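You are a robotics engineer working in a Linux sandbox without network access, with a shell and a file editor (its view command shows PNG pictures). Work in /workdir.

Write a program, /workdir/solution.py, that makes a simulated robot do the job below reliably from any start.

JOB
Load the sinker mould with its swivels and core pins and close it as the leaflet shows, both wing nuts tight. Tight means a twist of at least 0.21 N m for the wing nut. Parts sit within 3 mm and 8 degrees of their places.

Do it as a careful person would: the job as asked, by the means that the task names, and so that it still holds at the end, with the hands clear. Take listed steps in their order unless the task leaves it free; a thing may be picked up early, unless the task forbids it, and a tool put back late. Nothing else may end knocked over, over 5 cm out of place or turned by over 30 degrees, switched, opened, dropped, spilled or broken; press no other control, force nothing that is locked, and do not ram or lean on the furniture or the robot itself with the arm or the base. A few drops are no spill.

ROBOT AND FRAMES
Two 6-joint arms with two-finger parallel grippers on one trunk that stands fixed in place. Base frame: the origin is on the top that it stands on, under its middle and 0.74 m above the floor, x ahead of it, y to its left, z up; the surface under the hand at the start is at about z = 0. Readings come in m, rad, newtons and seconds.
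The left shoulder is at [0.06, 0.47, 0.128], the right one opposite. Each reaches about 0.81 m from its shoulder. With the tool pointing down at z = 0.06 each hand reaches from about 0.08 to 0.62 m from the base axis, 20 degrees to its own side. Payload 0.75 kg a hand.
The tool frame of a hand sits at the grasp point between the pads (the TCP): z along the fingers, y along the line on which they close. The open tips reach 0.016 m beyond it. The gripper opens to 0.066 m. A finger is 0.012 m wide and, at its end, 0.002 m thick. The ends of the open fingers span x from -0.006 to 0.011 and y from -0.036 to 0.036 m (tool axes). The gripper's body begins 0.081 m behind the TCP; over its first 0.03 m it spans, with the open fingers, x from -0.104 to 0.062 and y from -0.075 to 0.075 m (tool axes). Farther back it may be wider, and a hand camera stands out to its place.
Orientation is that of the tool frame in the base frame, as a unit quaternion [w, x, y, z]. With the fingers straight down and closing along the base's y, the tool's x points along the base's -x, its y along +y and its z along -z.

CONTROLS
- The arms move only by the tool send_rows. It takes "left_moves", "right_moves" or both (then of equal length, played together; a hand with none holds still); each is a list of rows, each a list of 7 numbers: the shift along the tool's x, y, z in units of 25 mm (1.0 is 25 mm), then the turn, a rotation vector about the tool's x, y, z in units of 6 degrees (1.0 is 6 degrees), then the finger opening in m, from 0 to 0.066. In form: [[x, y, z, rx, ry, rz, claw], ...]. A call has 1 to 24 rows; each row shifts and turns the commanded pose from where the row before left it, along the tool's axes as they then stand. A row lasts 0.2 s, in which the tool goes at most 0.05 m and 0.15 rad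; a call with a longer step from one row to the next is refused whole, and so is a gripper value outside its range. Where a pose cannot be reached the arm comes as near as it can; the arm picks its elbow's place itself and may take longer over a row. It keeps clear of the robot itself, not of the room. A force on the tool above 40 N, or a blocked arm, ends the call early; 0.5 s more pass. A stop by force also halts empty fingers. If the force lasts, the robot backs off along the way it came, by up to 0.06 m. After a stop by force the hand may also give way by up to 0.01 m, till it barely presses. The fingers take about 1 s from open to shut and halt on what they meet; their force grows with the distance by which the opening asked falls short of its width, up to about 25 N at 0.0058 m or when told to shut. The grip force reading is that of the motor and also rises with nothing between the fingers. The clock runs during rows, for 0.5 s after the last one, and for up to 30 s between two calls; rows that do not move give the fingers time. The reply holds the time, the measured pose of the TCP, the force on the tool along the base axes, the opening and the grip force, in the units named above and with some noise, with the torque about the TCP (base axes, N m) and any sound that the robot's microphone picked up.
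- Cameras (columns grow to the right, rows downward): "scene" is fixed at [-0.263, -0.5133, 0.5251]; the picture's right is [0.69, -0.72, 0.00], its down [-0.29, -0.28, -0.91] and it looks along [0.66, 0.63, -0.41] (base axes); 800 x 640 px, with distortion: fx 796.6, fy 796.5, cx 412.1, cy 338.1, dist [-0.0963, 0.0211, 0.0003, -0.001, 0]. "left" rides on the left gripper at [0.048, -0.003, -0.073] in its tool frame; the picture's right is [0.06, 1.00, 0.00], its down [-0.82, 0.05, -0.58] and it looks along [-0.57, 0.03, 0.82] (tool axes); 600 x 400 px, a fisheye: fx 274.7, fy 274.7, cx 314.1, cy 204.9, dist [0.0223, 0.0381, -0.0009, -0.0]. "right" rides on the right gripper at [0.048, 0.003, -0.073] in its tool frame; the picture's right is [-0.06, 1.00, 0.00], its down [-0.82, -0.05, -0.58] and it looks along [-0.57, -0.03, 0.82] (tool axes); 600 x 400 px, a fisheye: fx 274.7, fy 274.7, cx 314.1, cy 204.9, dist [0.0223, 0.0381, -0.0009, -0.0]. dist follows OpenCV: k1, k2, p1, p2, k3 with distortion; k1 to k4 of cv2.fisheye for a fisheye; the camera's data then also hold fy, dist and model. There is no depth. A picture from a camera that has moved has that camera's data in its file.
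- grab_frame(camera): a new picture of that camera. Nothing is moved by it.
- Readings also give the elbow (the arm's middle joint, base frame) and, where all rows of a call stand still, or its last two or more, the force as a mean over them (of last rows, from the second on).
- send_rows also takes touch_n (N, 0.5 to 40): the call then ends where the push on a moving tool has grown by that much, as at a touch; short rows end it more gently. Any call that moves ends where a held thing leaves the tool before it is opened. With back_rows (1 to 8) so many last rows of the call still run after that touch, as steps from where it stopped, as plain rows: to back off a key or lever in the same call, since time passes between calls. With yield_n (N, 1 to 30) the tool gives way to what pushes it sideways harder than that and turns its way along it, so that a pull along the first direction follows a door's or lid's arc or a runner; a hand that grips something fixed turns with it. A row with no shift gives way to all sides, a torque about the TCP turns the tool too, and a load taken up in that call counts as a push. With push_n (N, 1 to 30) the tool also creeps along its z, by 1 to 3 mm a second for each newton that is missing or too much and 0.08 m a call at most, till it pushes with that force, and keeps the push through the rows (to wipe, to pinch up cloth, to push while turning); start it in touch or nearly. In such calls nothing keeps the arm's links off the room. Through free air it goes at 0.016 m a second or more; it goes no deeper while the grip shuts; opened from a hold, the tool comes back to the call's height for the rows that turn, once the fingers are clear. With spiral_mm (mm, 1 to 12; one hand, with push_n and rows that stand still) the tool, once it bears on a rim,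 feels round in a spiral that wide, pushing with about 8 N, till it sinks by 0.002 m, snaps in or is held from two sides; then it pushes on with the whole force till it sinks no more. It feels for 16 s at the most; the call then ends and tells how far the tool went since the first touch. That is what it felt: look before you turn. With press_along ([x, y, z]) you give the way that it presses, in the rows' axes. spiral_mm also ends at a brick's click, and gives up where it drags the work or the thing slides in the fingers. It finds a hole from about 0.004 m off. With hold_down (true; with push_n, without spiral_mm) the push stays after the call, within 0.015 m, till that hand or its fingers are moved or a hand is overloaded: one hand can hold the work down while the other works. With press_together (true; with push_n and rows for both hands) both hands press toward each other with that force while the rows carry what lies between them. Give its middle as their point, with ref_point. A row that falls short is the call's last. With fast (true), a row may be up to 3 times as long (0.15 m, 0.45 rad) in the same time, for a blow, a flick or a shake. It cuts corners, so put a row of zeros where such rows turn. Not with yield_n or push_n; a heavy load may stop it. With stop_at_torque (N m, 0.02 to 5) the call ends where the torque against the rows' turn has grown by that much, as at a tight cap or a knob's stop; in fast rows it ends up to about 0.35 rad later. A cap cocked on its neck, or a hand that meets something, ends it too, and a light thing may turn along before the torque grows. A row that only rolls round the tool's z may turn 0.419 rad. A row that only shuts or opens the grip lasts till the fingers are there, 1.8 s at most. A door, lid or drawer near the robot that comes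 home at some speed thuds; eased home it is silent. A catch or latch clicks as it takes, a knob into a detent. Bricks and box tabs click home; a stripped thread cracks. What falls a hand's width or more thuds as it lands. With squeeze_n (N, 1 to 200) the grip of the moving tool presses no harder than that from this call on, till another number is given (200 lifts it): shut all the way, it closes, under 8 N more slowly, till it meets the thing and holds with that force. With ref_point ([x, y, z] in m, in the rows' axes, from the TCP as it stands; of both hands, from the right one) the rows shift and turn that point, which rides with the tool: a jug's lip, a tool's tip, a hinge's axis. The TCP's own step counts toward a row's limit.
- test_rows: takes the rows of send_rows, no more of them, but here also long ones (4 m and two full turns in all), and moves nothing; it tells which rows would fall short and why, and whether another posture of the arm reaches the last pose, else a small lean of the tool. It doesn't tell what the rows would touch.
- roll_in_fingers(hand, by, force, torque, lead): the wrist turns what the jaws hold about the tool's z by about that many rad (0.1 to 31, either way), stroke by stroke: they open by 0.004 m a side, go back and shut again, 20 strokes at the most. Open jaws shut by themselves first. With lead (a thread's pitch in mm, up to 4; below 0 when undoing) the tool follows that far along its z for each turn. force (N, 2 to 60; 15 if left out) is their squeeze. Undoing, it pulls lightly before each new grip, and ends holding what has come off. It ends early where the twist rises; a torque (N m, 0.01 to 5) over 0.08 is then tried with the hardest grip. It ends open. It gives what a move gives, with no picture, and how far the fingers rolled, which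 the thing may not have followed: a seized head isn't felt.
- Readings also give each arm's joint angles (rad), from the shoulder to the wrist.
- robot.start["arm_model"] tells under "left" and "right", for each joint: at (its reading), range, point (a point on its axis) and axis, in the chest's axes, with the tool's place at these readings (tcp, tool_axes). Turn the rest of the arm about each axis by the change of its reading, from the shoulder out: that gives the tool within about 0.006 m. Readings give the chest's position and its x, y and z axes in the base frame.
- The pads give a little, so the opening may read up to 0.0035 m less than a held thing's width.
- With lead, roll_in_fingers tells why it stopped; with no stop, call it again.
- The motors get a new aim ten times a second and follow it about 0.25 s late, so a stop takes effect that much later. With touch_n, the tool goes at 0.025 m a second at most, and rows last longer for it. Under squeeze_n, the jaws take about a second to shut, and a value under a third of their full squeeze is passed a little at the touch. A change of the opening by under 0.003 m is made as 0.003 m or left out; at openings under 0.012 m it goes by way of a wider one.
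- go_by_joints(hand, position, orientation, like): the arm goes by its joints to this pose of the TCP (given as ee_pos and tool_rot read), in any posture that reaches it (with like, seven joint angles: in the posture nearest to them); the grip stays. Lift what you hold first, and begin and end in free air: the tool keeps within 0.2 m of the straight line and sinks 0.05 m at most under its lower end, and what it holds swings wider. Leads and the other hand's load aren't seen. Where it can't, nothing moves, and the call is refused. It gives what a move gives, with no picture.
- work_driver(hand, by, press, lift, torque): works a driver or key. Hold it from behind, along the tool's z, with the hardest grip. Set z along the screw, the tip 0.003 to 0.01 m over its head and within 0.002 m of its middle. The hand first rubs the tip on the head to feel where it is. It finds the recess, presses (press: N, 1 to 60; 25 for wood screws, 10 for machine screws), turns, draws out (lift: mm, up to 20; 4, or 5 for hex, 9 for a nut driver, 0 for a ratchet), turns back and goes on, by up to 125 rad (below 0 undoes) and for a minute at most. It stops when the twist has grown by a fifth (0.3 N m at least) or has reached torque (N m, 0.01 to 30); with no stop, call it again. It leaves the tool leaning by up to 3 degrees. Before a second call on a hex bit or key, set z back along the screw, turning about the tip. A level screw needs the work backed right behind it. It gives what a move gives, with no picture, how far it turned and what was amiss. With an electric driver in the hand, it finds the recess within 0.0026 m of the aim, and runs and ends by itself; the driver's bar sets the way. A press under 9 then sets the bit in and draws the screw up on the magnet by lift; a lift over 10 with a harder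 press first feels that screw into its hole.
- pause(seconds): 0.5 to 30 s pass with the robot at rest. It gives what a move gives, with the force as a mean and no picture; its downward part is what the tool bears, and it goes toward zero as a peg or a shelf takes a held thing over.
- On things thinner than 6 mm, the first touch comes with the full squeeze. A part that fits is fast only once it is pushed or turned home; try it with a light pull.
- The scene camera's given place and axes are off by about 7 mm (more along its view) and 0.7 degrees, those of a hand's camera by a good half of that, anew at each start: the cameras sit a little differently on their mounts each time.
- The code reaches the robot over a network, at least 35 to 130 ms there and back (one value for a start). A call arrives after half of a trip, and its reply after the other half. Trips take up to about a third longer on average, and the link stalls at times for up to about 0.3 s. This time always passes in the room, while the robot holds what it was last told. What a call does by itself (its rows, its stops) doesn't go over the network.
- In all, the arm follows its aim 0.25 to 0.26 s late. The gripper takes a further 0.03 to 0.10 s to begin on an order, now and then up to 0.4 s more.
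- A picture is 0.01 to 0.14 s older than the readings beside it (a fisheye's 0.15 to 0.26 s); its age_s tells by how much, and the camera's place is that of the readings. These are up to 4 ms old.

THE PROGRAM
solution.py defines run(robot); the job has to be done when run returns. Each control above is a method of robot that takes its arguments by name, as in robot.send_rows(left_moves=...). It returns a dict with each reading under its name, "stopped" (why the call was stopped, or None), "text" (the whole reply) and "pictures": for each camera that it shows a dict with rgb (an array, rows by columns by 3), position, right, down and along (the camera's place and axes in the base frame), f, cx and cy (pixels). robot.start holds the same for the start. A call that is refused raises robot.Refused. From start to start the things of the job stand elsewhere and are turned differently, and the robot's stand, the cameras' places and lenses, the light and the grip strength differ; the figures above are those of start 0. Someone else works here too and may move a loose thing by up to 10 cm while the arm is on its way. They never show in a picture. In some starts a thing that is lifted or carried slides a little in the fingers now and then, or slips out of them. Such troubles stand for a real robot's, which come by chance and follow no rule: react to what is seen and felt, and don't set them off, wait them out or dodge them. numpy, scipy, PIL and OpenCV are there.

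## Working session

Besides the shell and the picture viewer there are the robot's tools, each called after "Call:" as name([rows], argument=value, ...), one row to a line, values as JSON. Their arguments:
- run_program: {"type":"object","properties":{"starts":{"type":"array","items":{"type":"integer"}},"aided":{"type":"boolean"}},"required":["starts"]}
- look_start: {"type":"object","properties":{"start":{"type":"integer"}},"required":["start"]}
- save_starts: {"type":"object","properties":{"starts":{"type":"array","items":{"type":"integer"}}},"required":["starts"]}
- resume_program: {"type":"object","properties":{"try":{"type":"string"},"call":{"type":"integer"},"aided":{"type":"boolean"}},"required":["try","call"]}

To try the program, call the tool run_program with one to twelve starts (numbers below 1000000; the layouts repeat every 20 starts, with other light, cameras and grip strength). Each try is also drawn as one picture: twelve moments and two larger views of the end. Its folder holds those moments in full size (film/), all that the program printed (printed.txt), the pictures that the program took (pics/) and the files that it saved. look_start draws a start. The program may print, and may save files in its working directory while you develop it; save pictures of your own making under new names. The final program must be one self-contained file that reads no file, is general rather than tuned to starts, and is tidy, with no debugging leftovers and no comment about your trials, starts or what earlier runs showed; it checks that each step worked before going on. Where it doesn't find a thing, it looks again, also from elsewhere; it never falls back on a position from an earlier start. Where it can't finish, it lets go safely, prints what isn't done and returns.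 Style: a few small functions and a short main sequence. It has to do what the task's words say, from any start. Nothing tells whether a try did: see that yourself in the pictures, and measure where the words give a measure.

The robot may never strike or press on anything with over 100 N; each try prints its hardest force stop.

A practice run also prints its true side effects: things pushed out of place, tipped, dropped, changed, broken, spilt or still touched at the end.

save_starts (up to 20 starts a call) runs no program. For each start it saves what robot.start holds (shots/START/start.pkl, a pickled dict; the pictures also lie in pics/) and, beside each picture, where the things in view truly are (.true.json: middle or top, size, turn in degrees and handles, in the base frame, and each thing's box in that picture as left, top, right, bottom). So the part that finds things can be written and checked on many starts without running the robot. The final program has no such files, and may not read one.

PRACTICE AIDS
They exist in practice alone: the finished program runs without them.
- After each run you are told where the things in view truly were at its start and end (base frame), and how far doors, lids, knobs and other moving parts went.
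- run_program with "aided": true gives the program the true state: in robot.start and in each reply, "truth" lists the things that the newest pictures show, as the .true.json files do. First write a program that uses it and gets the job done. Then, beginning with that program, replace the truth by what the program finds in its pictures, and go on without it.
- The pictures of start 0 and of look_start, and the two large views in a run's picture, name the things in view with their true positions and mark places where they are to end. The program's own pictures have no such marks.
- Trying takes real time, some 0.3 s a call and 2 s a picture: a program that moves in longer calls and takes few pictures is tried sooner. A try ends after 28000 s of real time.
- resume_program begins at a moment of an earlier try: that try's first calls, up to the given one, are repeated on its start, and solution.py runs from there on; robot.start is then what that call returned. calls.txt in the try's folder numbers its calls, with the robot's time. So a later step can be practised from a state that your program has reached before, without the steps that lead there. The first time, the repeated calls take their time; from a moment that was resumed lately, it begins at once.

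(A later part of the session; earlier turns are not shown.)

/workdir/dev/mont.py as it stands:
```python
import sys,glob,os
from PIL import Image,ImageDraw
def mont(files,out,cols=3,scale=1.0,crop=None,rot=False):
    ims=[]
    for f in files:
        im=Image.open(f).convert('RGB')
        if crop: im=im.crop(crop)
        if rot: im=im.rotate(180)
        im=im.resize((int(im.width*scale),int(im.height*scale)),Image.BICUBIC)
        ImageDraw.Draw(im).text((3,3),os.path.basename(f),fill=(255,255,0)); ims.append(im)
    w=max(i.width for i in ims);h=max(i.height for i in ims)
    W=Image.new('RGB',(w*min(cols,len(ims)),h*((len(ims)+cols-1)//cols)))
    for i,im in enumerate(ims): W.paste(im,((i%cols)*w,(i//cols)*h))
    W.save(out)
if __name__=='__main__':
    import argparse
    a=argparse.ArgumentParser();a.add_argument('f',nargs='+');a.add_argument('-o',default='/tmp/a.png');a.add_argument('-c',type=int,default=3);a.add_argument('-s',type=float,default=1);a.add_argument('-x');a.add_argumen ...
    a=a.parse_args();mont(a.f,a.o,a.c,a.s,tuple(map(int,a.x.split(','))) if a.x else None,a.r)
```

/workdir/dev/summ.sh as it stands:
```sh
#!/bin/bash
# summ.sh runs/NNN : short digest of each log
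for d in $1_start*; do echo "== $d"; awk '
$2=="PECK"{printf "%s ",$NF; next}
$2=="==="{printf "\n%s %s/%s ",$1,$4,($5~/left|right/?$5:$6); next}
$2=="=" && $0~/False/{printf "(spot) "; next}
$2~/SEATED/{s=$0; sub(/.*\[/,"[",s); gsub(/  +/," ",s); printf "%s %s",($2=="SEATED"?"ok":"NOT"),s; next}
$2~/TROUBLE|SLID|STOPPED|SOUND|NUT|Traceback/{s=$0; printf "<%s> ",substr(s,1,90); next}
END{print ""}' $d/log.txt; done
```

Call:
run_program(starts=[22,33,40,27])

```text
start 22: the program ran to its end; ended at 1068 s after 784 calls; force stops 0; side effects: none; picture: runs/024_start22/film.png
truly, at the start (base frame, m): locating dowel middle [0.445, 0.34, 0.035], turned -90.0 degrees; locating dowel middle [0.445, 0.3, 0.035], turned -90.0 degrees; barrel swivel middle [0.275, 0.265, 0.03], turned -90.0 degrees; barrel swivel middle [0.275, 0.22, 0.03], turned -90.0 degrees; barrel swivel middle [0.275, 0.175, 0.03], turned -90.0 degrees; core pin middle [0.289, -0.155, 0.031], turned -90.0 degrees; core pin middle [0.289, -0.2, 0.031], turned -90.0 degrees; core pin middle [0.289, -0.245, 0.031], turned -90.0 degrees; upper mould half middle [0.37, 0.265, 0.047], turned -90.0 degrees; sprue plate middle [0.455, -0.245, 0.03], turned -90.0 degrees; spacer collar middle [0.472, 0.055, 0.023], turned -69.0 degrees; spacer collar middle [0.502, 0.021, 0.023], turned -114.0 degrees; wing nut middle [0.356, -0.386, 0.009], turned -165.0 degrees; wing nut middle [0.416, -0.266, 0.023], turned -88.0 degrees; lower mould half middle [0.393, 0.01, 0.049], turned -90.0 degrees; mould project board middle [0.36, 0.01, 0.017], turned -90.0 degrees
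truly, at the end (base frame, m): locating dowel middle [0.427, -0.088, 0.038], turned -179.0 degrees; barrel swivel middle [0.372, 0.08, 0.037], turned 89.0 degrees; barrel swivel middle [0.372, 0.052, 0.037], turned -90.0 degrees; barrel swivel middle [0.372, 0.024, 0.037], turned -90.0 degrees; core pin middle [0.395, -0.004, 0.036], turned -90.0 degrees; core pin middle [0.395, -0.032, 0.036], turned -90.0 degrees; core pin middle [0.396, -0.06, 0.036], turned -90.0 degrees; upper mould half middle [0.41, 0.01, 0.059], turned -90.0 degrees; sprue plate middle [0.402, 0.01, 0.056], turned 90.0 degrees; spacer collar middle [0.402, 0.108, 0.065], turned -74.0 degrees; spacer collar middle [0.401, -0.088, 0.065], turned -15.0 degrees; wing nut middle [0.356, -0.386, 0.009], turned -165.0 degrees; wing nut middle [0.416, -0.266, 0.023], turned -88.0 degrees; lower mould half middle [0.393, 0.01, 0.049], turned -90.0 degrees; mould project board middle [0.36, 0.01, 0.017], turned -90.0 degrees; mould leaflet middle [0.626, 0.01, 0.133], turned -90.0 degrees
calls 784 time 1488 cpu 76

start 33: the program ran to its end; ended at 1522 s after 729 calls; force stops 0; side effects: md lower tipped; picture: runs/024_start33/film.png
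truly, at the start (base frame, m): locating dowel middle [0.445, 0.24, 0.035], turned -90.0 degrees; locating dowel middle [0.445, 0.2, 0.035], turned -90.0 degrees; barrel swivel middle [0.275, 0.165, 0.03], turned -90.0 degrees; barrel swivel middle [0.275, 0.12, 0.03], turned -90.0 degrees; barrel swivel middle [0.275, 0.075, 0.03], turned -90.0 degrees; core pin middle [0.289, -0.255, 0.031], turned -90.0 degrees; core pin middle [0.289, -0.3, 0.031], turned -90.0 degrees; core pin middle [0.289, -0.345, 0.031], turned -90.0 degrees; upper mould half middle [0.37, 0.165, 0.047], turned -90.0 degrees; sprue plate middle [0.455, -0.345, 0.03], turned -90.0 degrees; spacer collar middle [0.469, -0.208, 0.023], turned -155.0 degrees; spacer collar middle [0.382, -0.24, 0.023], turned -78.0 degrees; wing nut middle [0.36, -0.406, 0.023], turned -4.0 degrees; wing nut middle [0.312, -0.397, 0.023], turned 101.0 degrees; blue fishing t-shirt middle [0.405, -0.609, 0.035], its own corners (two of the hem, then the upper outer ends) [[0.41, -0.528, 0.002], [0.428, -0.604, 0.001], [0.307, -0.625, 0.001], [0.478, -0.548, 0.003]], the middle of its top edge [0.352, -0.701, 0.002], 17% lying open; mould leaflet middle [0.628, -0.131, 0.133], turned -92.0 degrees
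truly, at the end (base frame, m): locating dowel middle [0.225, 0.093, 0.004], turned 78.0 degrees; locating dowel middle [0.462, -0.091, 0.022], turned -101.0 degrees; barrel swivel middle [0.29, 0.09, 0.023], turned -121.0 degrees; barrel swivel middle [0.314, 0.023, 0.023], turned 78.0 degrees; barrel swivel middle [0.398, 0.059, 0.023], turned 5.0 degrees; core pin middle [0.352, -0.072, 0.023], turned -46.0 degrees; core pin middle [0.385, -0.09, 0.023], turned -109.0 degrees; core pin middle [0.443, -0.008, 0.023], turned -122.0 degrees; upper mould half middle [0.306, -0.034, 0.029], turned -13.0 degrees; sprue plate middle [0.481, -0.254, 0.03], turned -94.0 degrees; spacer collar middle [0.504, -0.118, 0.023], turned -158.0 degrees; spacer collar middle [0.415, -0.144, 0.023], turned -82.0 degrees; wing nut middle [0.333, -0.298, 0.024], turned 99.0 degrees; lower mould half middle [0.313, -0.006, 0.04], turned -14.0 degrees; mould project board middle [0.402, 0.007, 0.017], turned -94.0 degrees; mould leaflet middle [0.64, -0.125, 0.133], turned -94.0 degrees
olution.py", line 1317, in find_again
    search(cell, [part], place)
    ~~~~~~^^^^^^^^^^^^^^^^^^^^^
  File "solution.py", line 1305, in search
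    raise Failure(f"a {next(part for part in parts if part.pose is None).kind.name} is not to be seen")
<run_path>.Failure: a upper half is not to be seen

calls 729 time 2172 cpu 627

start 40: the program ran to its end; ended at 1391 s after 643 calls; force stops 0; side effects: none; picture: runs/024_start40/film.png
truly, at the start (base frame, m): locating dowel middle [0.445, 0.44, 0.035], turned -90.0 degrees; locating dowel middle [0.445, 0.4, 0.035], turned -90.0 degrees; barrel swivel middle [0.275, 0.365, 0.03], turned -90.0 degrees; barrel swivel middle [0.275, 0.32, 0.03], turned -90.0 degrees; barrel swivel middle [0.275, 0.275, 0.03], turned -90.0 degrees; core pin middle [0.289, -0.055, 0.031], turned -90.0 degrees; core pin middle [0.289, -0.1, 0.031], turned -90.0 degrees; core pin middle [0.289, -0.145, 0.031], turned -90.0 degrees; upper mould half middle [0.37, 0.365, 0.047], turned -90.0 degrees; sprue plate middle [0.455, -0.145, 0.03], turned -90.0 degrees; spacer collar middle [0.416, -0.062, 0.023], turned 28.0 degrees; spacer collar middle [0.468, 0.18, 0.023], turned -33.0 degrees; wing nut middle [0.4, -0.227, 0.023], turned -109.0 degrees; wing nut middle [0.351, -0.23, 0.023], turned 161.0 degrees; lower mould half middle [0.393, 0.11, 0.049], turned -90.0 degrees; mould project board middle [0.36, 0.11, 0.017], turned -90.0 degrees
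truly, at the end (base frame, m): locating dowel middle [0.371, 0.195, 0.045], turned -141.0 degrees; locating dowel middle [0.241, 0.049, 0.046], turned -129.0 degrees; barrel swivel middle [0.313, 0.211, 0.039], turned 48.0 degrees; barrel swivel middle [0.294, 0.19, 0.039], turned -132.0 degrees; barrel swivel middle [0.276, 0.169, 0.04], turned -132.0 degrees; core pin middle [0.201, 0.091, 0.017], turned 62.0 degrees; core pin middle [0.207, 0.075, 0.018], turned 77.0 degrees; core pin middle [0.309, 0.05, 0.023], turned 166.0 degrees; upper mould half middle [0.429, 0.191, 0.043], turned -118.0 degrees; sprue plate middle [0.459, -0.128, 0.03], turned -91.0 degrees; spacer collar middle [0.421, -0.044, 0.023], turned 27.0 degrees; spacer collar middle [0.477, 0.197, 0.023], turned -34.0 degrees; wing nut middle [0.403, -0.208, 0.023], turned -110.0 degrees; wing nut middle [0.354, -0.211, 0.023], turned 160.0 degrees; lower mould half middle [0.28, 0.145, 0.054], turned -132.0 degrees; blue fishing t-shirt middle [0.405, -0.409, 0.035], its own corners (two of the hem, then the upper outer ends) [[0.41, -0.328, 0.002], [0.428, -0.404, 0.001], [0.307, -0.425, 0.001], [0.478, -0.348, 0.003]], the middle of its top edge [0.353, -0.501, 0.002], 17% lying open
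olution.py", line 1317, in find_again
    search(cell, [part], place)
    ~~~~~~^^^^^^^^^^^^^^^^^^^^^
  File "solution.py", line 1305, in search
    raise Failure(f"a {next(part for part in parts if part.pose is None).kind.name} is not to be seen")
<run_path>.Failure: a upper half is not to be seen

calls 643 time 2174 cpu 623

start 27: the program ran to its end; ended at 960 s after 781 calls; force stops 0; side effects: none; picture: runs/024_start27/film.png
truly, at the start (base frame, m): locating dowel middle [0.445, 0.34, 0.035], turned -90.0 degrees; locating dowel middle [0.445, 0.3, 0.035], turned -90.0 degrees; barrel swivel middle [0.275, 0.265, 0.03], turned -90.0 degrees; barrel swivel middle [0.275, 0.22, 0.03], turned -90.0 degrees; barrel swivel middle [0.275, 0.175, 0.03], turned -90.0 degrees; core pin middle [0.289, -0.155, 0.031], turned -90.0 degrees; core pin middle [0.289, -0.2, 0.031], turned -90.0 degrees; core pin middle [0.289, -0.245, 0.031], turned -90.0 degrees; upper mould half middle [0.37, 0.265, 0.047], turned -90.0 degrees; sprue plate middle [0.455, -0.245, 0.03], turned -90.0 degrees; spacer collar middle [0.325, -0.095, 0.023], turned -178.0 degrees; spacer collar middle [0.495, -0.182, 0.023], turned 104.0 degrees; wing nut middle [0.557, -0.346, 0.006], turned 24.0 degrees; wing nut middle [0.402, -0.273, 0.023], turned 132.0 degrees; lower mould half middle [0.393, 0.01, 0.049], turned -90.0 degrees; mould project board middle [0.36, 0.01, 0.017], turned -90.0 degrees
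truly, at the end (base frame, m): locating dowel middle [0.426, 0.108, 0.038], turned -79.0 degrees; locating dowel middle [0.427, -0.088, 0.038], turned 169.0 degrees; barrel swivel middle [0.371, 0.079, 0.037], turned 90.0 degrees; barrel swivel middle [0.371, 0.052, 0.037], turned -90.0 degrees; barrel swivel middle [0.372, 0.023, 0.037], turned -90.0 degrees; core pin middle [0.396, -0.004, 0.036], turned -90.0 degrees; core pin middle [0.289, -0.2, 0.031], turned -90.0 degrees; core pin middle [0.289, -0.245, 0.031], turned -90.0 degrees; upper mould half middle [0.37, 0.265, 0.047], turned -90.0 degrees; sprue plate middle [0.455, -0.245, 0.03], turned -90.0 degrees; spacer collar middle [0.325, -0.095, 0.023], turned -178.0 degrees; spacer collar middle [0.495, -0.182, 0.023], turned 104.0 degrees; wing nut middle [0.557, -0.346, 0.006], turned 24.0 degrees; wing nut middle [0.403, -0.273, 0.023], turned 132.0 degrees; lower mould half middle [0.393, 0.01, 0.049], turned -90.0 degrees; mould project board middle [0.36, 0.01, 0.017], turned -90.0 degrees
ouble(f"the {part.kind.name} is not where it was")
          ~~~~~~~^^^^^^^^^^^^^^^^^^^^^^^^^^^^^^^^^^^^^^^^^^^^^
  File "solution.py", line 1537, in _tinit
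    if _TROUBLES[0]<0: raise SystemError('trouble limit')
                       ^^^^^^^^^^^^^^^^^^^^^^^^^^^^^^^^^^
SystemError: trouble limit

calls 781 time 1246 cpu 75
```

```bash
cd /workdir && dev/summ.sh runs/024
```

```text
== runs/024_start22

65 dowel/left (spot) 0.3 
103 dowel/right 1.5 ok [-1.29 0.22 0.21] 0.3 deg
148 dowel/left 0.5 ok [0.01 0.58 0.57] 0.3 deg
183 swivel/left 1.4 ok [ 0.72 -0.41 0.12] 1.2 deg
218 swivel/left 0.1 ok [0.45 0.01 0.12] 0.5 deg
257 swivel/left 1.2 ok [-0.29 -0.6 1.01] 1.4 deg
302 core/right < 318 SLID? 1> < 320 SLID? 2> -0.6 ok [-1.59 -0.66 -1.04] 1.6 deg
346 core/right < 361 SLID? 1> < 363 SLID? 2> 0.4 ok [-1.9 -0.29 -0.8 ] 1.0 deg
378 core/right < 400 SLID? 1> < 402 SLID? 2> 0.6 ok [ 1.85 -0.24 -0.98] 0.8 deg
423 upper/left < 438 SLID? 1> < 440 SLID? 2> 0.7 ok [ 0.18 -0.02 -0.09] 0.6 deg
466 sprue/right (spot) -0.6 < 503 TROUBLE the sprue plate is not where it was> 
517 sprue/left 6.5 NOT [0.28 0.39 6.03] 0.2 deg
554 sprue/left 1.3 ok [ 0.24 -0.39 0.51] 1.3 deg
599 collar/left 0.9 ok [-0.63 0.54 0.45] 2.7 deg
644 collar/left (spot) -1.2 
673 collar/left (spot) < 690 SLID? 1> < 692 SLID? 2> 0.4 
712 collar/right < 718 TROUBLE the collar is not where it was> 
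733 collar/right 1.1 ok [-0.17 -0.32 0.89] 2.2 deg
== runs/024_start27

63 dowel/left (spot) 0.9 
97 dowel/right 0.7 ok [0.03 0.38 0.14] 0.5 deg
138 dowel/left 1.5 NOT [-0.73 0.26 2.35] 0.9 deg
172 dowel/left 2.0 NOT [-0.88 0.24 3.06] 0.7 deg
211 dowel/left 3.0 < 247 TROUBLE the dowel is not where it was> 
253 dowel/left 0.9 NOT [-1.05 0.4 2.24] 1.2 deg
293 dowel/left 16.3 16.8 16.5 4.6 NOT [-1.39 0.83 4.77] 0.3 deg
396 dowel/left < 410 SLID? 1> < 412 SLID? 2> < 416 SLID? 1> < 418 SLID? 2> 6.3 ok [-0.56 -0.99 -0.09] 0.3 deg
442 swivel/left 1.0 ok [ 0.74 -0.64 0.12] 0.7 deg
494 swivel/left 0.5 ok [-0.8 0.26 0.21] 0.4 deg
529 swivel/left 1.3 ok [-1.24 -0.1 0.01] 0.5 deg
568 core/right < 585 SLID? 1> < 587 SLID? 2> -0.2 NOT [-2.84 0.05 -1.22] 1.0 deg
618 core/right < 642 SLID? 1> < 644 SLID? 2> 0.7 NOT [-3.27 -0.17 -1.04] 0.7 deg
660 core/right < 665 TROUBLE the core pin is not where it was> 
671 core/right < 688 SLID? 1> < 690 SLID? 2> 0.5 < 707 TROUBLE the core pin is not where it was> 
713 core/right < 728 SLID? 1> < 730 SLID? 2> 0.8 NOT [-3.12 -0.31 -0.78] 0.2 deg
745 core/right 0.6 < 781 TROUBLE the core pin is not where it was> < 781 Traceback (most recent call last):> <    if _TROUBLES[0]<0: raise SystemError('trouble limit')> 
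== runs/024_start33

63 dowel/left (spot) 2.0 
95 dowel/right 1.2 ok [-0.93 -0.18 1.94] 0.3 deg
129 dowel/left 0.9 ok [-0.68 0.87 0.95] 0.2 deg
166 swivel/right (spot) 0.3 
200 swivel/right 1.3 ok [0.64 0.32 0.21] 0.4 deg
240 swivel/left 1.2 ok [-0.45 -0.33 0.34] 1.0 deg
275 swivel/left 0.2 ok [-0.13 0.53 0.11] 0.8 deg
306 core/right < 322 SLID? 1> < 324 SLID? 2> -0.4 NOT [-2.55 -0.2 -1.07] 1.9 deg
341 core/right < 356 SLID? 1> < 358 SLID? 2> -0.2 ok [-1.82 -0.52 -0.72] 0.6 deg
378 core/right < 392 SLID? 1> < 394 SLID? 2> 0.5 ok [-1.95 -0.14 -1.01] 1.3 deg
420 core/right < 435 SLID? 1> < 437 SLID? 2> (spot) 0.3 
451 core/right -0.0 ok [ 1.17 0.11 -1.06] 0.5 deg
482 upper/left (spot) 0.2 
512 upper/right 12.5 < 551 SLID? 1> < 564 TROUBLE the right hand does not get to its place> (spot) < 567 STOPPED send_rows stopped in row 11 (right hand): the held thing left the tool; the c> < 568 TROUBLE the right arm was stopped> < 729 Traceback (most recent call last):> 
== runs/024_start40

69 dowel/left 1.4 ok [-0.43 0.52 0.05] 0.5 deg
113 dowel/left 0.3 ok [-0.99 -0.4 -0. ] 0.8 deg
151 swivel/left 0.8 ok [ 0.02 -0.3 0.2 ] 0.2 deg
189 swivel/left 0.9 ok [ 0.76 -0.58 0.12] 0.4 deg
220 swivel/left 0.7 ok [ 0.02 -0.18 0.26] 1.0 deg
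252 core/left < 276 SLID? 1> < 278 SLID? 2> -0.2 ok [-1.65 -0.22 -0.84] 0.3 deg
294 core/left < 310 SLID? 1> < 312 SLID? 2> -1.1 ok [-1.6 0.1 -1.01] 0.4 deg
328 core/right < 345 SLID? 1> < 347 SLID? 2> -0.0 ok [-1.96 0. -1.18] 1.0 deg
374 upper/left 26.8 < 421 SLID? 1> < 423 SLID? 2> < 465 TROUBLE the left hand does not get to its place> < 467 SLID? 1> < 469 SLID? 2> (spot) < 480 STOPPED send_rows stopped in row 6 (left hand): the held thing left the tool; the com> < 481 TROUBLE the left arm was stopped> < 643 Traceback (most recent call last):> 
```

View /workdir/runs/024_start40/film.png

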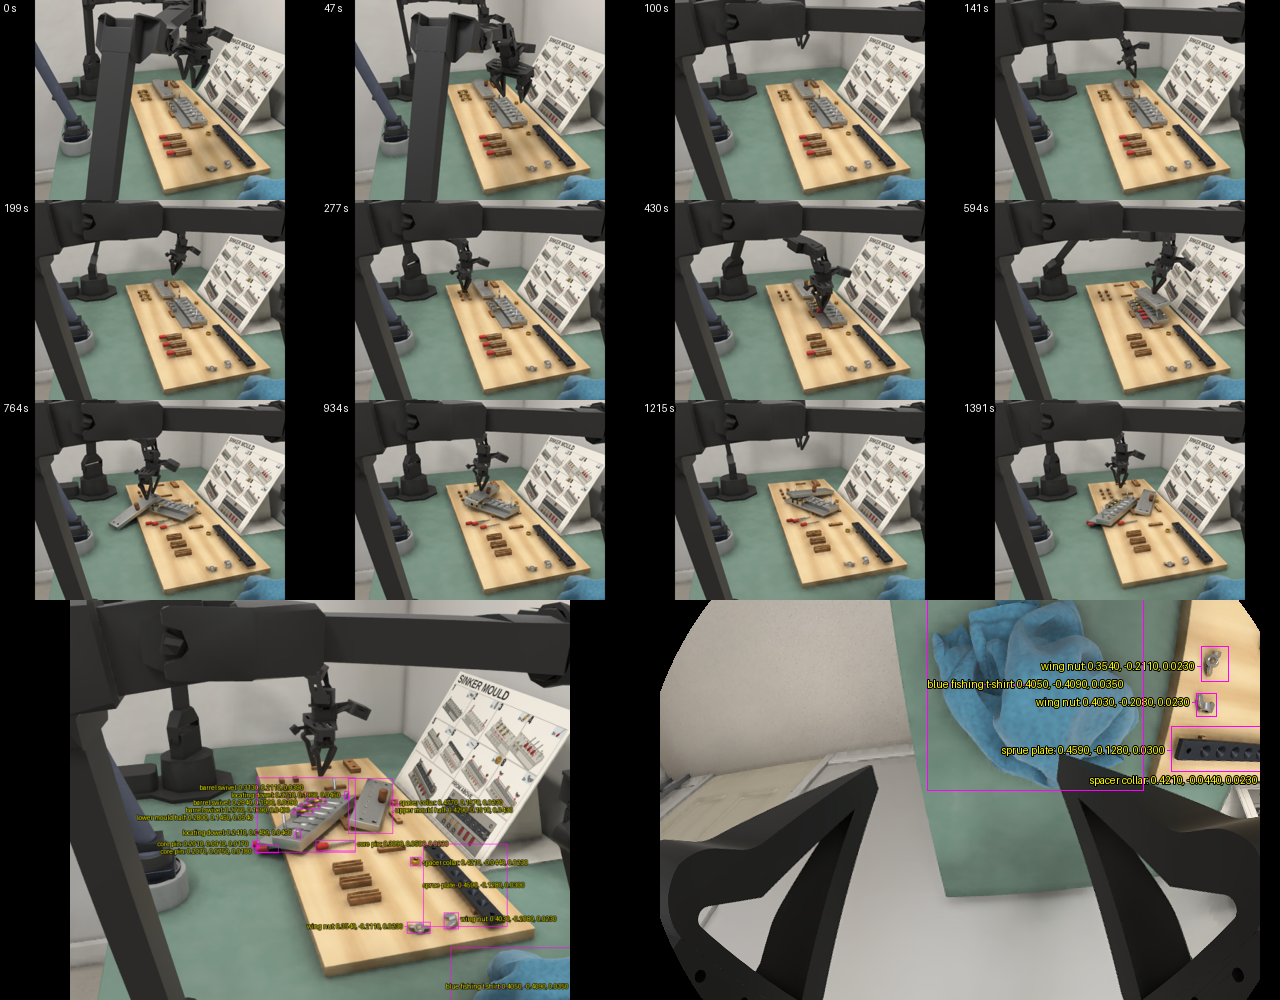

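```bash
cd /workdir && awk '$1>=374 && $1<=440' runs/024_start40/log.txt | cut -c1-140 | grep -v scan | head -60
```

```text
 374 look right 0.74 tip [   4.7 -127.1   82.4] corr [ 0.24 -0.17 -0.41] open 19.5
 374   refit 0.52 d [1.04 0.00 -1.18 | -0.0 0.9 0.3] at [  7.04 -70.    36.32] tilt 20.0 -0.9
 374 SEATED core pin [-1.96  0.   -1.18] 1.0 deg
 374 STATE 7
 374 === plan upper half left w 18 tilt 6 q [-0.3  0.1  0.5 -0.   0.9  0.1]
 377 look left 0.75 tip [ 21.4 218.9 107.1] corr [-0.37  0.57  0.55] open 27.6
 377   refit 0.82 d [0.09 -0.03 -0.18 | 0.1 -0.4 0.1] at [  2.09 254.97  25.82] tilt 0.4 0.4
 378     glide z 86.0 miss [-4.16  2.11 -0.45] rot [ 0.2 -0.1  0.2] push 2.3 
 379     glide z 71.0 miss [-2.72  0.62  0.55] rot [-0.2 -0.   0.1] push 4.1 
 380 look left 0.73 tip [ 25.6 254.9  71.5] corr [-0.09 -0.45 -0.09] open 27.6
 380   refit 0.78 d [-0.01 0.05 0.02 | -0.0 0.1 -0.0] at [  2.07 255.03  25.83] tilt 0.3 0.3
 381     glide z 60.5 miss [-2.04 -0.22  1.34] rot [-0.  -0.5 -0.3] push 3.4 
 384     sink z 55.0 miss [ 0.33  0.19 -0.4 ] rot [-0.1 -0.4 -0.1] push 3.7 True
 386     sink z 51.3 miss [0.25 0.44 0.09] rot [-0.1 -0.4 -0.1] push 3.1 True
 387     grip (0,) -> 17.4 force 32.8
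 388     glide z 80.9 miss [-4.39  1.75 -2.94] rot [ 0.3  0.3 -0.2] push -5.3 
 389 look left 0.70 tip [ 24.3 257.   77.5] corr [ 0.01  0.12 -0.47] open 17.4
 389   refit 0.73 d [-0.27 -0.04 -0.13 | -0.1 0.0 -0.2] at [ 30.22 -10.63  32.37] tilt 173.6 5.9
 389   = dest [42.  0. 38.] True part tilt 0 tilt 6 q [-0.8  0.6 -0.3  0.   1.2 -0.4]
 391 look left 0.70 tip [ 65.3   5.1 132.6] corr [-0.82  0.43  0.22] open 17.4
 391   refit 0.76 d [0.03 0.02 -0.00 | 0.1 0.2 -0.1] at [ 30.33 -10.66  32.26] tilt 173.4 6.1
 392     glide z 117.7 miss [-1.64  3.35  0.02] rot [-0.   0.1  0.1] push 1.1 
 393 look left 0.72 tip [ 67.3   2.3 119. ] corr [ 0.46 -0.85  1.33] open 17.4
 393   refit 0.76 d [-0.00 0.01 -0.02 | 0.0 -0.0 0.0] at [ 30.34 -10.65  32.24] tilt 173.4 6.1
 394     glide z 111.6 miss [-0.68  1.87  2.81] rot [-0.4 -0.4  0.1] push 3.2 
 397     sink z 81.8 miss [ 0.13  1.   -0.14] rot [-0.2 -0.4  0. ] push 2.9 True
 398     glide z 117.1 miss [-3.48  1.48 -7.64] rot [ 0.5  0.3 -0.1] push -5.0 
 399     glide z 111.6 miss [-3.24  1.36 -3.82] rot [ 0.4  0.2 -0.1] push -4.2 
 406     sink z 81.8 miss [ 3.22  0.23 -0.53] rot [-0.1 -0.5  0.4] push 5.9 True
 407     glide z 117.1 miss [-2.73  2.22 -6.07] rot [0.2 0.2 0.1] push -6.1 
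 408     glide z 111.6 miss [-2.91  2.22 -0.77] rot [ 0.1  0.1 -0. ] push -3.0 
 411     sink z 81.8 miss [-0.5   0.82 -0.1 ] rot [ 0.7  0.3 -0. ] push -0.4 True
 417     sink z 74.3 miss [ 5.47  0.29 -0.1 ] rot [-0.5 -0.6  0.4] push 10.7 True
 419     sink z 39.3 miss [ 7.83  0.86 25.8 ] rot [-1.9 -2.3  0.5] push 18.6 False
 419   PECK upper half entry 42.0 left 26.8
 420     glide z 117.6 miss [ -8.22   2.1  -10.  ] rot [ 0.6  1.  -0.1] push -10.6 
 421 look left 0.54 tip [ 59.8   2.5 106.7] corr [-0.43  0.61 -0.92] open 17.4
 421 SLID? 1
 422     glide z 114.7 miss [-1.91 -0.81 -8.86] rot [-0.1  0.  -0.5] push -5.3 
 423 look left 0.62 tip [ 50.2   1.7 106. ] corr [ 0.3  -0.02  0.18] open 17.4
 423 SLID? 2
 423   refit 0.53 d [1.33 0.01 -0.94 | -0.1 -17.2 -0.5] at [ 23.98 -10.81  38.3 ] tilt 169.4 -9.6
 424     glide z 110.5 miss [-8.99 -1.71 -7.87] rot [ 0.4  0.5 -0.6] push -12.7 
 424     sink z 81.8 miss [-9.19 -1.27 -2.11] rot [ 0.4  0.5 -0.6] push -12.7 True
 425     glide z 116.0 miss [-6.29  1.73 -9.2 ] rot [ 0.6  0.8 -0.3] push -8.8 
 426     glide z 110.5 miss [-4.66  2.35 -5.38] rot [ 0.4  0.7 -0.1] push -8.2 
 426     sink z 81.8 miss [-4.96  2.56  0.49] rot [ 0.4  0.7 -0.1] push -8.2 True
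 427     glide z 116.0 miss [-4.52  2.04 -9.71] rot [ 0.8  1.1 -0.1] push -12.0 
 428     glide z 110.5 miss [-4.05  2.41 -5.2 ] rot [ 0.5  0.7 -0.2] push -6.1 
 436     sink z 81.8 miss [5.04 1.3  0.42] rot [0.4 0.3 0.6] push 7.2 True
 437     glide z 116.0 miss [ 0.03  2.89 -8.08] rot [0.1 0.4 0.5] push -4.6 
 438     glide z 110.5 miss [ 0.02  4.   -4.88] rot [-0.2 -0.1  0.4] push -4.3 
```

```bash
cd /workdir && awk '$1>=512 && $1<=556' runs/024_start33/log.txt | cut -c1-140 | grep -v scan | sed -n '8,34p';  awk '$1>=436 && $1<=466' runs/024_start22/log.txt | cut -c1-140 | grep -v scan
```

```text
 518 look right 0.75 tip [-88.9   0.3  62.4] corr [ 0.3   0.71 -0.28] open 27.6
 518   refit 0.92 d [0.04 -0.02 -0.01 | -0.0 -0.2 -0.0] at [-114.49   -0.42   17.62] tilt 0.6 0.6
 519     glide z 52.4 miss [-1.16 -0.44 -0.89] rot [0.2 0.4 0.2] push 2.7 
 521     sink z 46.9 miss [-0.33 -1.24 -1.24] rot [-0.5  0.4 -0.3] push 1.9 True
 524     sink z 43.2 miss [0.15 0.27 0.25] rot [ 0.1  0.1 -0.1] push 2.9 True
 525     grip (0,) -> 17.5 force 27.1
 526     glide z 73.2 miss [-0.27 -1.68 -5.2 ] rot [-0.5  0.2 -0.3] push -6.2 
 527 look right 0.68 tip [-88.3  -1.5  67.7] corr [-0.06 -0.26 -0.29] open 17.5
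 527   refit 0.82 d [-0.16 -0.17 -0.20 | 0.4 -1.4 0.5] at [29.92 10.56 33.59] tilt 175.3 4.1
 527   = dest [42.  0. 38.] True part tilt 0 tilt 5 q [ 0.8  0.6 -0.4 -0.   1.3  0.4]
 529 look right 0.60 tip [ 63.8   1.3 131.1] corr [ 0.14 -0.33  0.26] open 17.5
 529   refit 0.77 d [0.06 0.02 -0.14 | 0.1 -0.8 0.1] at [29.7  10.61 33.86] tilt 176.1 3.4
 530     glide z 117.9 miss [-1.36  0.75  0.2 ] rot [-0.  -0.2 -0. ] push 0.2 
 531 look right 0.71 tip [ 67.6   1.2 117.9] corr [ 0.08 -0.13 -0.2 ] open 17.5
 531   refit 0.71 d [0.02 0.02 -0.13 | 0.2 -0.5 0.1] at [29.53 10.64 34.01] tilt 176.6 2.9
 532     glide z 111.8 miss [-0.56  2.04  2.39] rot [ 0.3 -0.7 -0.2] push 3.8 
 535     sink z 81.8 miss [-1.43 -1.33 -0.71] rot [-0.2 -0.   0.3] push 0.1 True
 536     glide z 117.3 miss [-1.18 -0.71 -1.4 ] rot [-0.2  0.1  0.2] push -3.4 
 537     glide z 111.8 miss [-0.86 -0.32  0.9 ] rot [-0.2 -0.   0.2] push 2.5 
 541     sink z 81.8 miss [0.02 0.38 0.25] rot [ 0.1 -0.3 -0. ] push 2.9 True
 545     sink z 74.3 miss [-0.28 -0.4  -0.95] rot [ 0.1 -0.3  0. ] push 2.6 True
 549     sink z 39.3 miss [ 0.97 -1.27 11.54] rot [ 0.4 -0.6 -0. ] push 16.8 False
 549   PECK upper half entry 42.0 left 12.5
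 550     glide z 117.8 miss [ -3.81  -1.21 -13.36] rot [-1.4  1.1  0.1] push -13.9 
 551 look right 0.22 tip [ 65.2  -0.6 104.5] corr [0. 0. 0.] open 17.5
 551 SLID? 1
 552     glide z 112.5 miss [ -1.8   -0.24 -14.08] rot [-1.4  1.1  0.3] push -5.3 
 436     grip (0,) -> 17.3 force 23.1
 437     glide z 81.2 miss [-2.31  0.97 -5.57] rot [0.3 0.6 0.2] push -5.9 
 438 look left 0.64 tip [ 26.2 255.8  75.7] corr [-0.13  0.03  0.15] open 17.3
 438 SLID? 1
 439     glide z 83.7 miss [-1.19  1.01 -3.99] rot [ 0.2  0.  -0. ] push -0.8 
 440 look left 0.65 tip [ 17.1 257.   79.6] corr [ 0.04  0.18 -0.1 ] open 17.3
 440 SLID? 2
 440   refit 0.84 d [0.14 0.03 0.22 | -1.0 -3.7 -1.1] at [ 33.27 -10.96  29.34] tilt 165.8 12.6
 440   = dest [42.  0. 38.] True part tilt 0 tilt 14 q [-0.9  0.8 -0.7  0.1  1.3 -0.5]
 442 look left 0.67 tip [ 70.4   2.7 133.6] corr [0.81 0.31 0.44] open 17.3
 442   refit 0.83 d [0.03 0.02 0.00 | -0.0 -0.2 -0.0] at [ 33.21 -10.96  29.49] tilt 166.1 12.4
 443     glide z 118.4 miss [ 1.11  0.8  -1.84] rot [ 0.1 -0.2  0.3] push 3.5 
 444 look left 0.72 tip [ 70.2   0.1 116.8] corr [ 0.29 -0.32  0.24] open 17.3
 444   refit 0.79 d [0.07 -0.02 0.02 | -0.1 -0.4 -0.1] at [ 33.13 -11.01  29.73] tilt 166.4 12.0
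 445     glide z 112.5 miss [ 0.2   0.3  -1.14] rot [ 0.  -0.1  0.2] push 2.2 
 447     sink z 81.8 miss [0.09 0.18 0.42] rot [ 0.1 -0.   0.2] push 2.0 True
 454     sink z 74.3 miss [-0.66 -0.53  0.09] rot [-0.1  0.1 -0.3] push 4.0 True
 461     sink z 39.3 miss [ 0.77 -0.25 -0.35] rot [-0.4 -0.5  0.1] push 8.6 True
 461   PECK upper half entry 42.0 left 0.7
 462     grip (25.8,) -> 25.3 force 0.1
 463     glide z 93.0 miss [ 0.4   0.08 -2.33] rot [ 0.  -0.1  0.2] push -3.6 
 464 look left 0.79 tip [69.6  0.5 90.7] corr [ 0.2  -0.12  0.05] open 25.3
 465     glide z 118.6 miss [-2.04 -2.8  -0.5 ] rot [-0.2 -0.1  0.3] push 1.2 
 466 look left 0.79 tip [ 60.3  45.5 118.5] corr [-0.05 -0.12  0.38] open 25.3
 466   refit 0.94 d [0.18 -0.02 -0.09 | 0.0 -0.6 0.1] at [42.18 -0.02 37.91] tilt 0.6 0.6
 466 SEATED upper half [ 0.18 -0.02 -0.09] 0.6 deg
 466 STATE 8
 466 === plan sprue plate right w 26 tilt 20 q [0.3 0.3 0.2 0.4 0.9 1.7]
```

```bash
cd /workdir && awk '$1>=302 && $1<=346' runs/024_start22/log.txt | cut -c1-140 | grep -vE "scan|glide" | tail -n +5 | head -30; cd runs/024_start22; ls o03[0-4]*.jpg | tr '\n' ' '; python3 ../../dev/mont.py -x 450,100,830,520 -c 4 -s 1.05 $(ls o03[0-4]*.jpg | awk -F'[o.]' '$2>303 && $2<=346' | head -8)
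```

```text
 302 === plan core pin right w 12 tilt 0 q [ 1.   0.2  0.4 -0.   1.   1. ]
 306 look right 0.72 tip [ -76.3 -205.5   87.5] corr [ 0.09 -0.26  0.78] open 20.8
 306   refit 0.81 d [-0.27 0.13 -0.08 | -0.0 -1.4 -0.9] at [ -98.47 -164.87   31.22] tilt 1.4 1.4
 309 look right 0.69 tip [ -95.7 -165.8   51.5] corr [ 0.28  0.45 -0.24] open 20.8
 309   refit 0.72 d [0.09 0.20 -0.68 | 0.0 0.8 0.5] at [ -98.37 -164.67   30.54] tilt 0.6 0.6
 313     sink z 34.6 miss [-0.5  -0.68 -0.05] rot [ 0.  -0.3  0.2] push 3.2 True
 315     sink z 30.9 miss [-0.37 -0.96 -0.71] rot [-0.3 -0.   0.2] push 2.3 True
 316     grip (0,) -> 10.9 force 23.3
 318 look right 0.73 tip [ -98.1 -165.4   59.3] corr [-0.48  0.29 -0.62] open 10.9
 318 SLID? 1
 320 look right 0.75 tip [-103.3 -165.4   67.8] corr [ 0.11 -0.25  0.06] open 10.9
 320 SLID? 2
 320   refit 0.83 d [-1.96 -0.15 1.09 | -0.0 5.1 -0.5] at [ 2.42 -0.14 10.93] tilt 175.2 4.8
 320   = dest [  9.  -14.   37.5] True part tilt 10 tilt 11 q [ 1.   0.7 -0.4  0.   1.1  1. ]
 322 look right 0.76 tip [  5.9 -14.3  71.3] corr [-0.36 -0.63  1.2 ] open 10.9
 322   refit 0.85 d [-0.00 0.01 0.02 | 0.0 0.1 0.0] at [ 2.41 -0.14 10.95] tilt 175.2 4.8
 324 look right 0.76 tip [  7.7 -13.7  54. ] corr [ 0.56  0.17 -0.18] open 10.9
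 324   refit 0.84 d [0.01 0.01 0.03 | 0.0 0.1 0.0] at [ 2.41 -0.13 10.98] tilt 175.1 4.9
 331     sink z 35.7 miss [-0.13 -1.82 -1.85] rot [-0.2 -0.  -0.1] push 1.4 True
 338     sink z 35.7 miss [ 0.01 -0.79  0.35] rot [ 0.2 -0.2  0.1] push 1.4 True
 341     sink z 32.0 miss [ 1.1   0.18 -0.85] rot [ 0.5 -0.5 -0.1] push 3.5 True
 341   PECK core pin entry 2.5 left -0.6
 342     grip (19.4,) -> 19.8 force 0.1
 344 look right 0.73 tip [  8.5 -14.3  58.9] corr [ 0.3   0.26 -0.28] open 19.8
 346 look right 0.74 tip [ 18.1 -62.7  87.8] corr [-0.43  0.14 -0.53] open 19.8
 346   refit 0.54 d [0.41 0.34 -1.04 | -0.0 -1.6 0.2] at [  7.41 -14.66  36.46] tilt 10.1 1.6
 346 SEATED core pin [-1.59 -0.66 -1.04] 1.6 deg
 346 STATE 5
 346 === plan core pin right w 12 tilt 0 q [ 0.9  0.1  0.5 -0.   0.9  0.9]
o0300.jpg o0302.jpg o0306.jpg o0309.jpg o0318.jpg o0320.jpg o0322.jpg o0324.jpg o0344.jpg o0346.jpg o0348.jpg 
```

View /tmp/a.png

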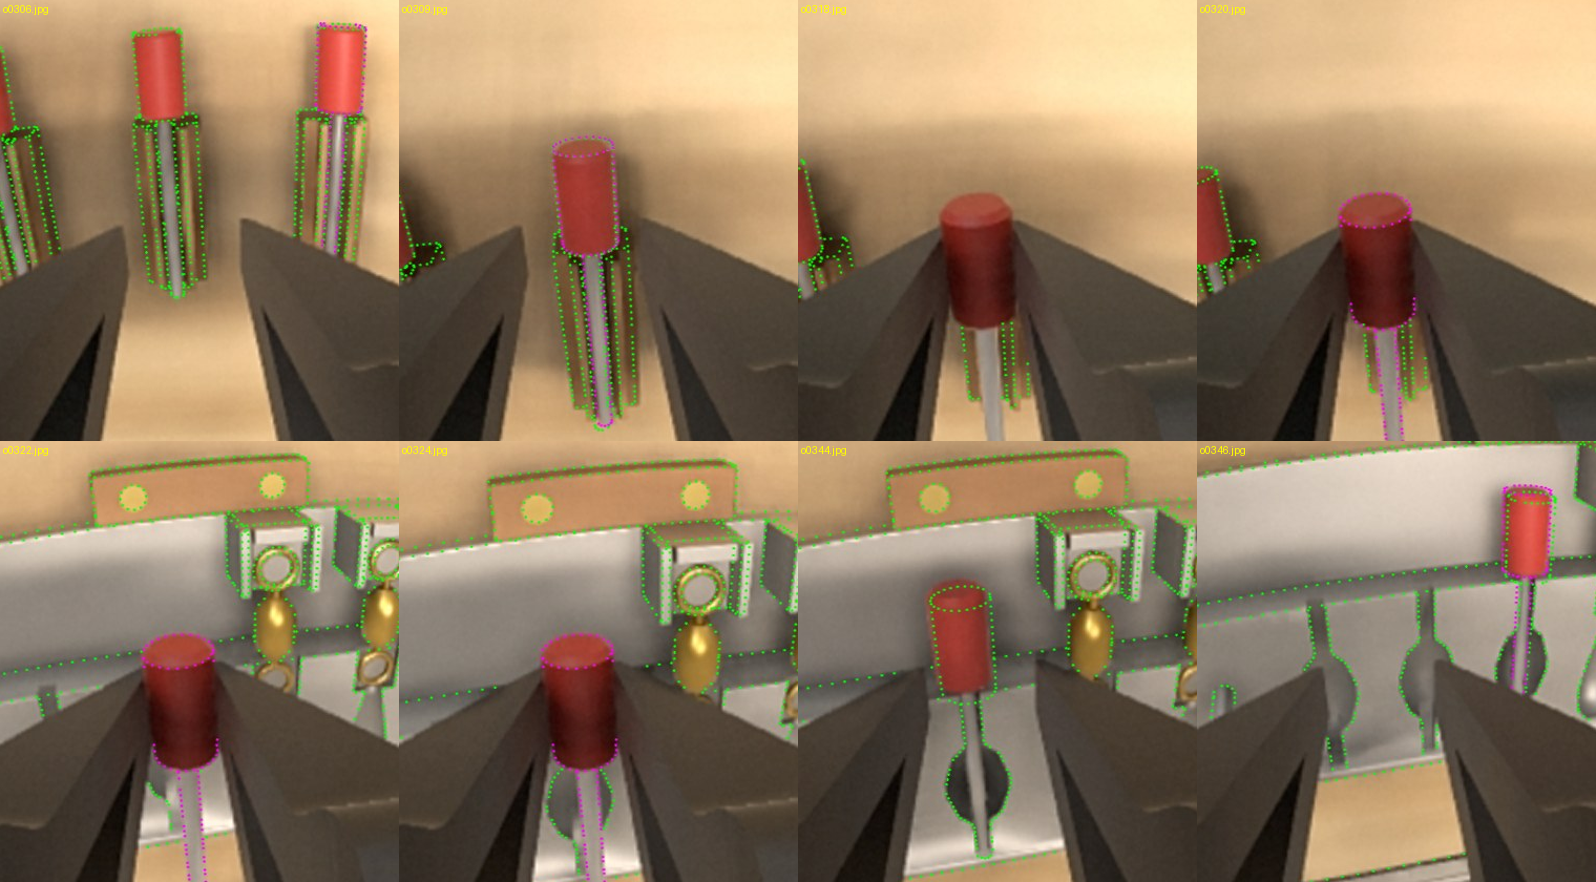

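```bash
cd /workdir && cat dev/tools.py | sed -n 1,70p; cat dev/calib2.py
```

```text
import sys,pickle,glob,json,time
sys.path.insert(0,'/workdir/dev')
from plot import *
def load(*names):
    g=sys._getframe(1).f_globals
    for n in names:
        f=glob.glob(f'/workdir/src/{n}*.py') or [f'/workdir/dev/{n}.py']
        exec(compile(open(f[0]).read(),f[0],'exec'),g)
np.set_printoptions(precision=2,suppress=True,linewidth=170)
def shot(path):
    d=json.load(open(path[:-4]+'.json')); d['rgb']=cv2.imread(path)[...,::-1].copy(); return d
def overlay(pic,groups,scale=2,crop=None,gamma=0.8,r=1):
    im=(255*(pic.rgb[...,::-1]/255.)**gamma).astype(np.uint8)
    x0,y0,x1,y1=[int(v) for v in (crop or (0,0,*pic.size))]
    x0=max(x0,0);y0=max(y0,0)
    im=cv2.resize(im[y0:y1,x0:x1],None,fx=scale,fy=scale,interpolation=cv2.INTER_CUBIC)
    for P,c in zip(groups,[(0,255,0),(255,0,255),(255,255,0),(0,0,255),(255,0,0)]*9):
        if len(P)==0: continue
        uv=pic.project(P) if np.shape(P)[-1]==3 else np.array(P)
        for u in (uv-(x0,y0)+0.5)*scale-0.5:
            if np.abs(u).max()<1e4: cv2.circle(im,(int(u[0]*16),int(u[1]*16)),int(r*12),c,-1,cv2.LINE_AA,4)
    return im
def ortho(pic,origin,u,v,ur,vr,k=8,step=5,gamma=0.8):
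    """image of plane origin+a*u+b*v ; a horizontal in ur, b vertical (up) in vr"""
    a=np.linspace(ur[0],ur[1],int(abs(ur[1]-ur[0])*k));b=np.linspace(vr[1],vr[0],int(abs(vr[1]-vr[0])*k))
    A,B=np.meshgrid(a,b); P=np.array(origin)+A[...,None]*u+B[...,None]*v
    im=cv2.remap(pic.rgb[...,::-1].copy(),pic.project(P).astype(np.float32),None,cv2.INTER_CUBIC)
    im=(255*(im/255.)**gamma).astype(np.uint8); o=im.copy()
    for t in range(-400,400,step):
        i=np.abs(a-t).argmin(); j=np.abs(b-t).argmin()
        if 0<i<len(a)-1:
            cv2.line(o,(i,0),(i,len(b)),(0,255,255) if t%10==0 else (255,255,0),1)
            if t%10==0: cv2.putText(im,str(t),(i-10,12),0,.45,(0,255,0)); cv2.putText(o,str(t),(i-10,12),0,.45,(0,255,0))
        if 0<j<len(b)-1:
            cv2.line(o,(0,j),(len(a),j),(0,255,255) if t%10==0 else (255,255,0),1)
            if t%10==0: cv2.putText(im,str(t),(0,j+4),0,.45,(0,255,0)); cv2.putText(o,str(t),(0,j+4),0,.45,(0,255,0))
    return cv2.addWeighted(im,.75,o,.25,0)
def getviews(g,f='/workdir/dev/views.pkl'):
    V=pickle.load(open(f,'rb'))
    for v in V:
        v['pic']=g['Picture'](v['shot']); v['pic'].camera=v['camera']
    return V
def best_views(g,V,point,normal,n=3,half=20,u=None,v=None):
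    sc=[]
    u_,v_=g['across'](np.array(normal,float))
    for w in V:
        pic=w['pic']; eye=pic.camera[:3,3]; P=np.array(point)+np.array([(a*u_+b*v_)*half for a in np.linspace(-1,1,5) for b in np.linspace(-1,1,5)])
        ok=pic.inside(pic.project(P))
        for s,T in g['fingers_at'](pic.camera@g['inv'](w['mount']),w['w']): ok&=~s.hides(g['apply'](g['inv'](T),eye),g['apply'](g['inv'](T),P),0)
        d=eye-point; sc.append(ok.mean()**3*max(0,g['unit'](d)@normal)**2/np.linalg.norm(d))
    return [V[i] for i in np.argsort(sc)[::-1][:n]]
def runviews(g,d,lo=0,hi=10**9):
    V=[]; N=[int(f[-8:-4]) for f in sorted(glob.glob(d+'/v*.pkl'))]
    P=sorted([f for f in glob.glob(d+'/pics/*.png') if '/000_' not in f],key=lambda f:int(f.split('/')[-1].split('_')[0]))
    F=dict(zip(N[::-1],P[::-1]))
    for f in sorted(glob.glob(d+'/v*.pkl')):
        n=int(f[-8:-4])
        if not lo<=n<=hi: continue
        v=pickle.load(open(f,'rb')); v['n']=n; v['file']=F[n]; V.append(v)
    return V
def picture(g,v):
    p=g['Picture'](shot(v['file'])); p.camera=v['camera']; p.tool=v['tool']; p.fingers=g['fingers_at'](v['tool'],v['opening']); p.screen(p.fingers); return p
from calib import *
def upper(p):
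    s=Shape().box((p[0],p[1]),(-p[2],p[2]),(0.3,14)).lathe((p[3],0,0),Z,[(14,p[4]),(p[5],p[6])])
    for side in SIDES:
        s.ring((0,END_Y*side,14),p[7]).ring((DOWEL_X-STUD_X,END_Y*side,14),p[8])
        for y in CAVITIES: s.ring((p[9],y*side,14),p[10])
    return s
def plate(p):
    s=Shape().box((-p[0],p[0]),(-p[1],p[1]),(0.3,8))
    for side in SIDES:
        s.ring((0,END_Y*side,8),p[2])
        for y in CAVITIES: s.ring((p[4],y*side,8),p[3])
    return s
K['upper']=(upper,[-20.9,36.8,112,26,8.0,41.3,8.8,3.45,4.2,0,2.1],[8]); K['plate']=(plate,[13,112,3.4,8.2,0],[9])
K['pin']=(pin,[11,6,2,65],[5,6,7])
for name in sys.argv[1:]:
  make,p0,idx=K[name]; parts=make_parts()
  for mode in ('held','rest'):
    groups=[]
    for d in sorted(glob.glob('/workdir/runs/020_*')):
        V=runviews(globals(),d)
        for i in idx:
            if mode=='held':
                vs=[v for v in V if v['part']==i][:3]
                if not vs: continue
                views=[]
                for v in vs:
                    p=picture(globals(),v); p.camera=v['mount']; p.fingers=fingers_at(STAY,v['opening']); views.append((p,[]))
                groups.append(dict(T=vs[0]['held'],views=views))
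            else:
                k=[j for j,v in enumerate(V) if v['part']==i]
                if not k: continue
                vs=V[k[0]-2:k[0]]
                groups.append(dict(T=V[k[0]]['poses'][i],views=[(picture(globals(),v),[(BOARD,STAY)]) for v in vs]))
    T0=[G['T'] for G in groups]
    p,delta=solve(make,np.array(p0),groups,True)
    print(name,mode,p)
    D=np.array([np.r_[G['T'][:3,3]-T[:3,3],np.degrees(untwist(G['T']@inv(T))[3:])] for G,T in zip(groups,T0)]); print('   change',np.median(D,0),D.std(0))
    if mode=='rest': print('   z',np.median([G['T'][2,3] for G in groups]),'pitch',np.median([90-angle(G['T'][:3,0],Z) for G in groups]))
```

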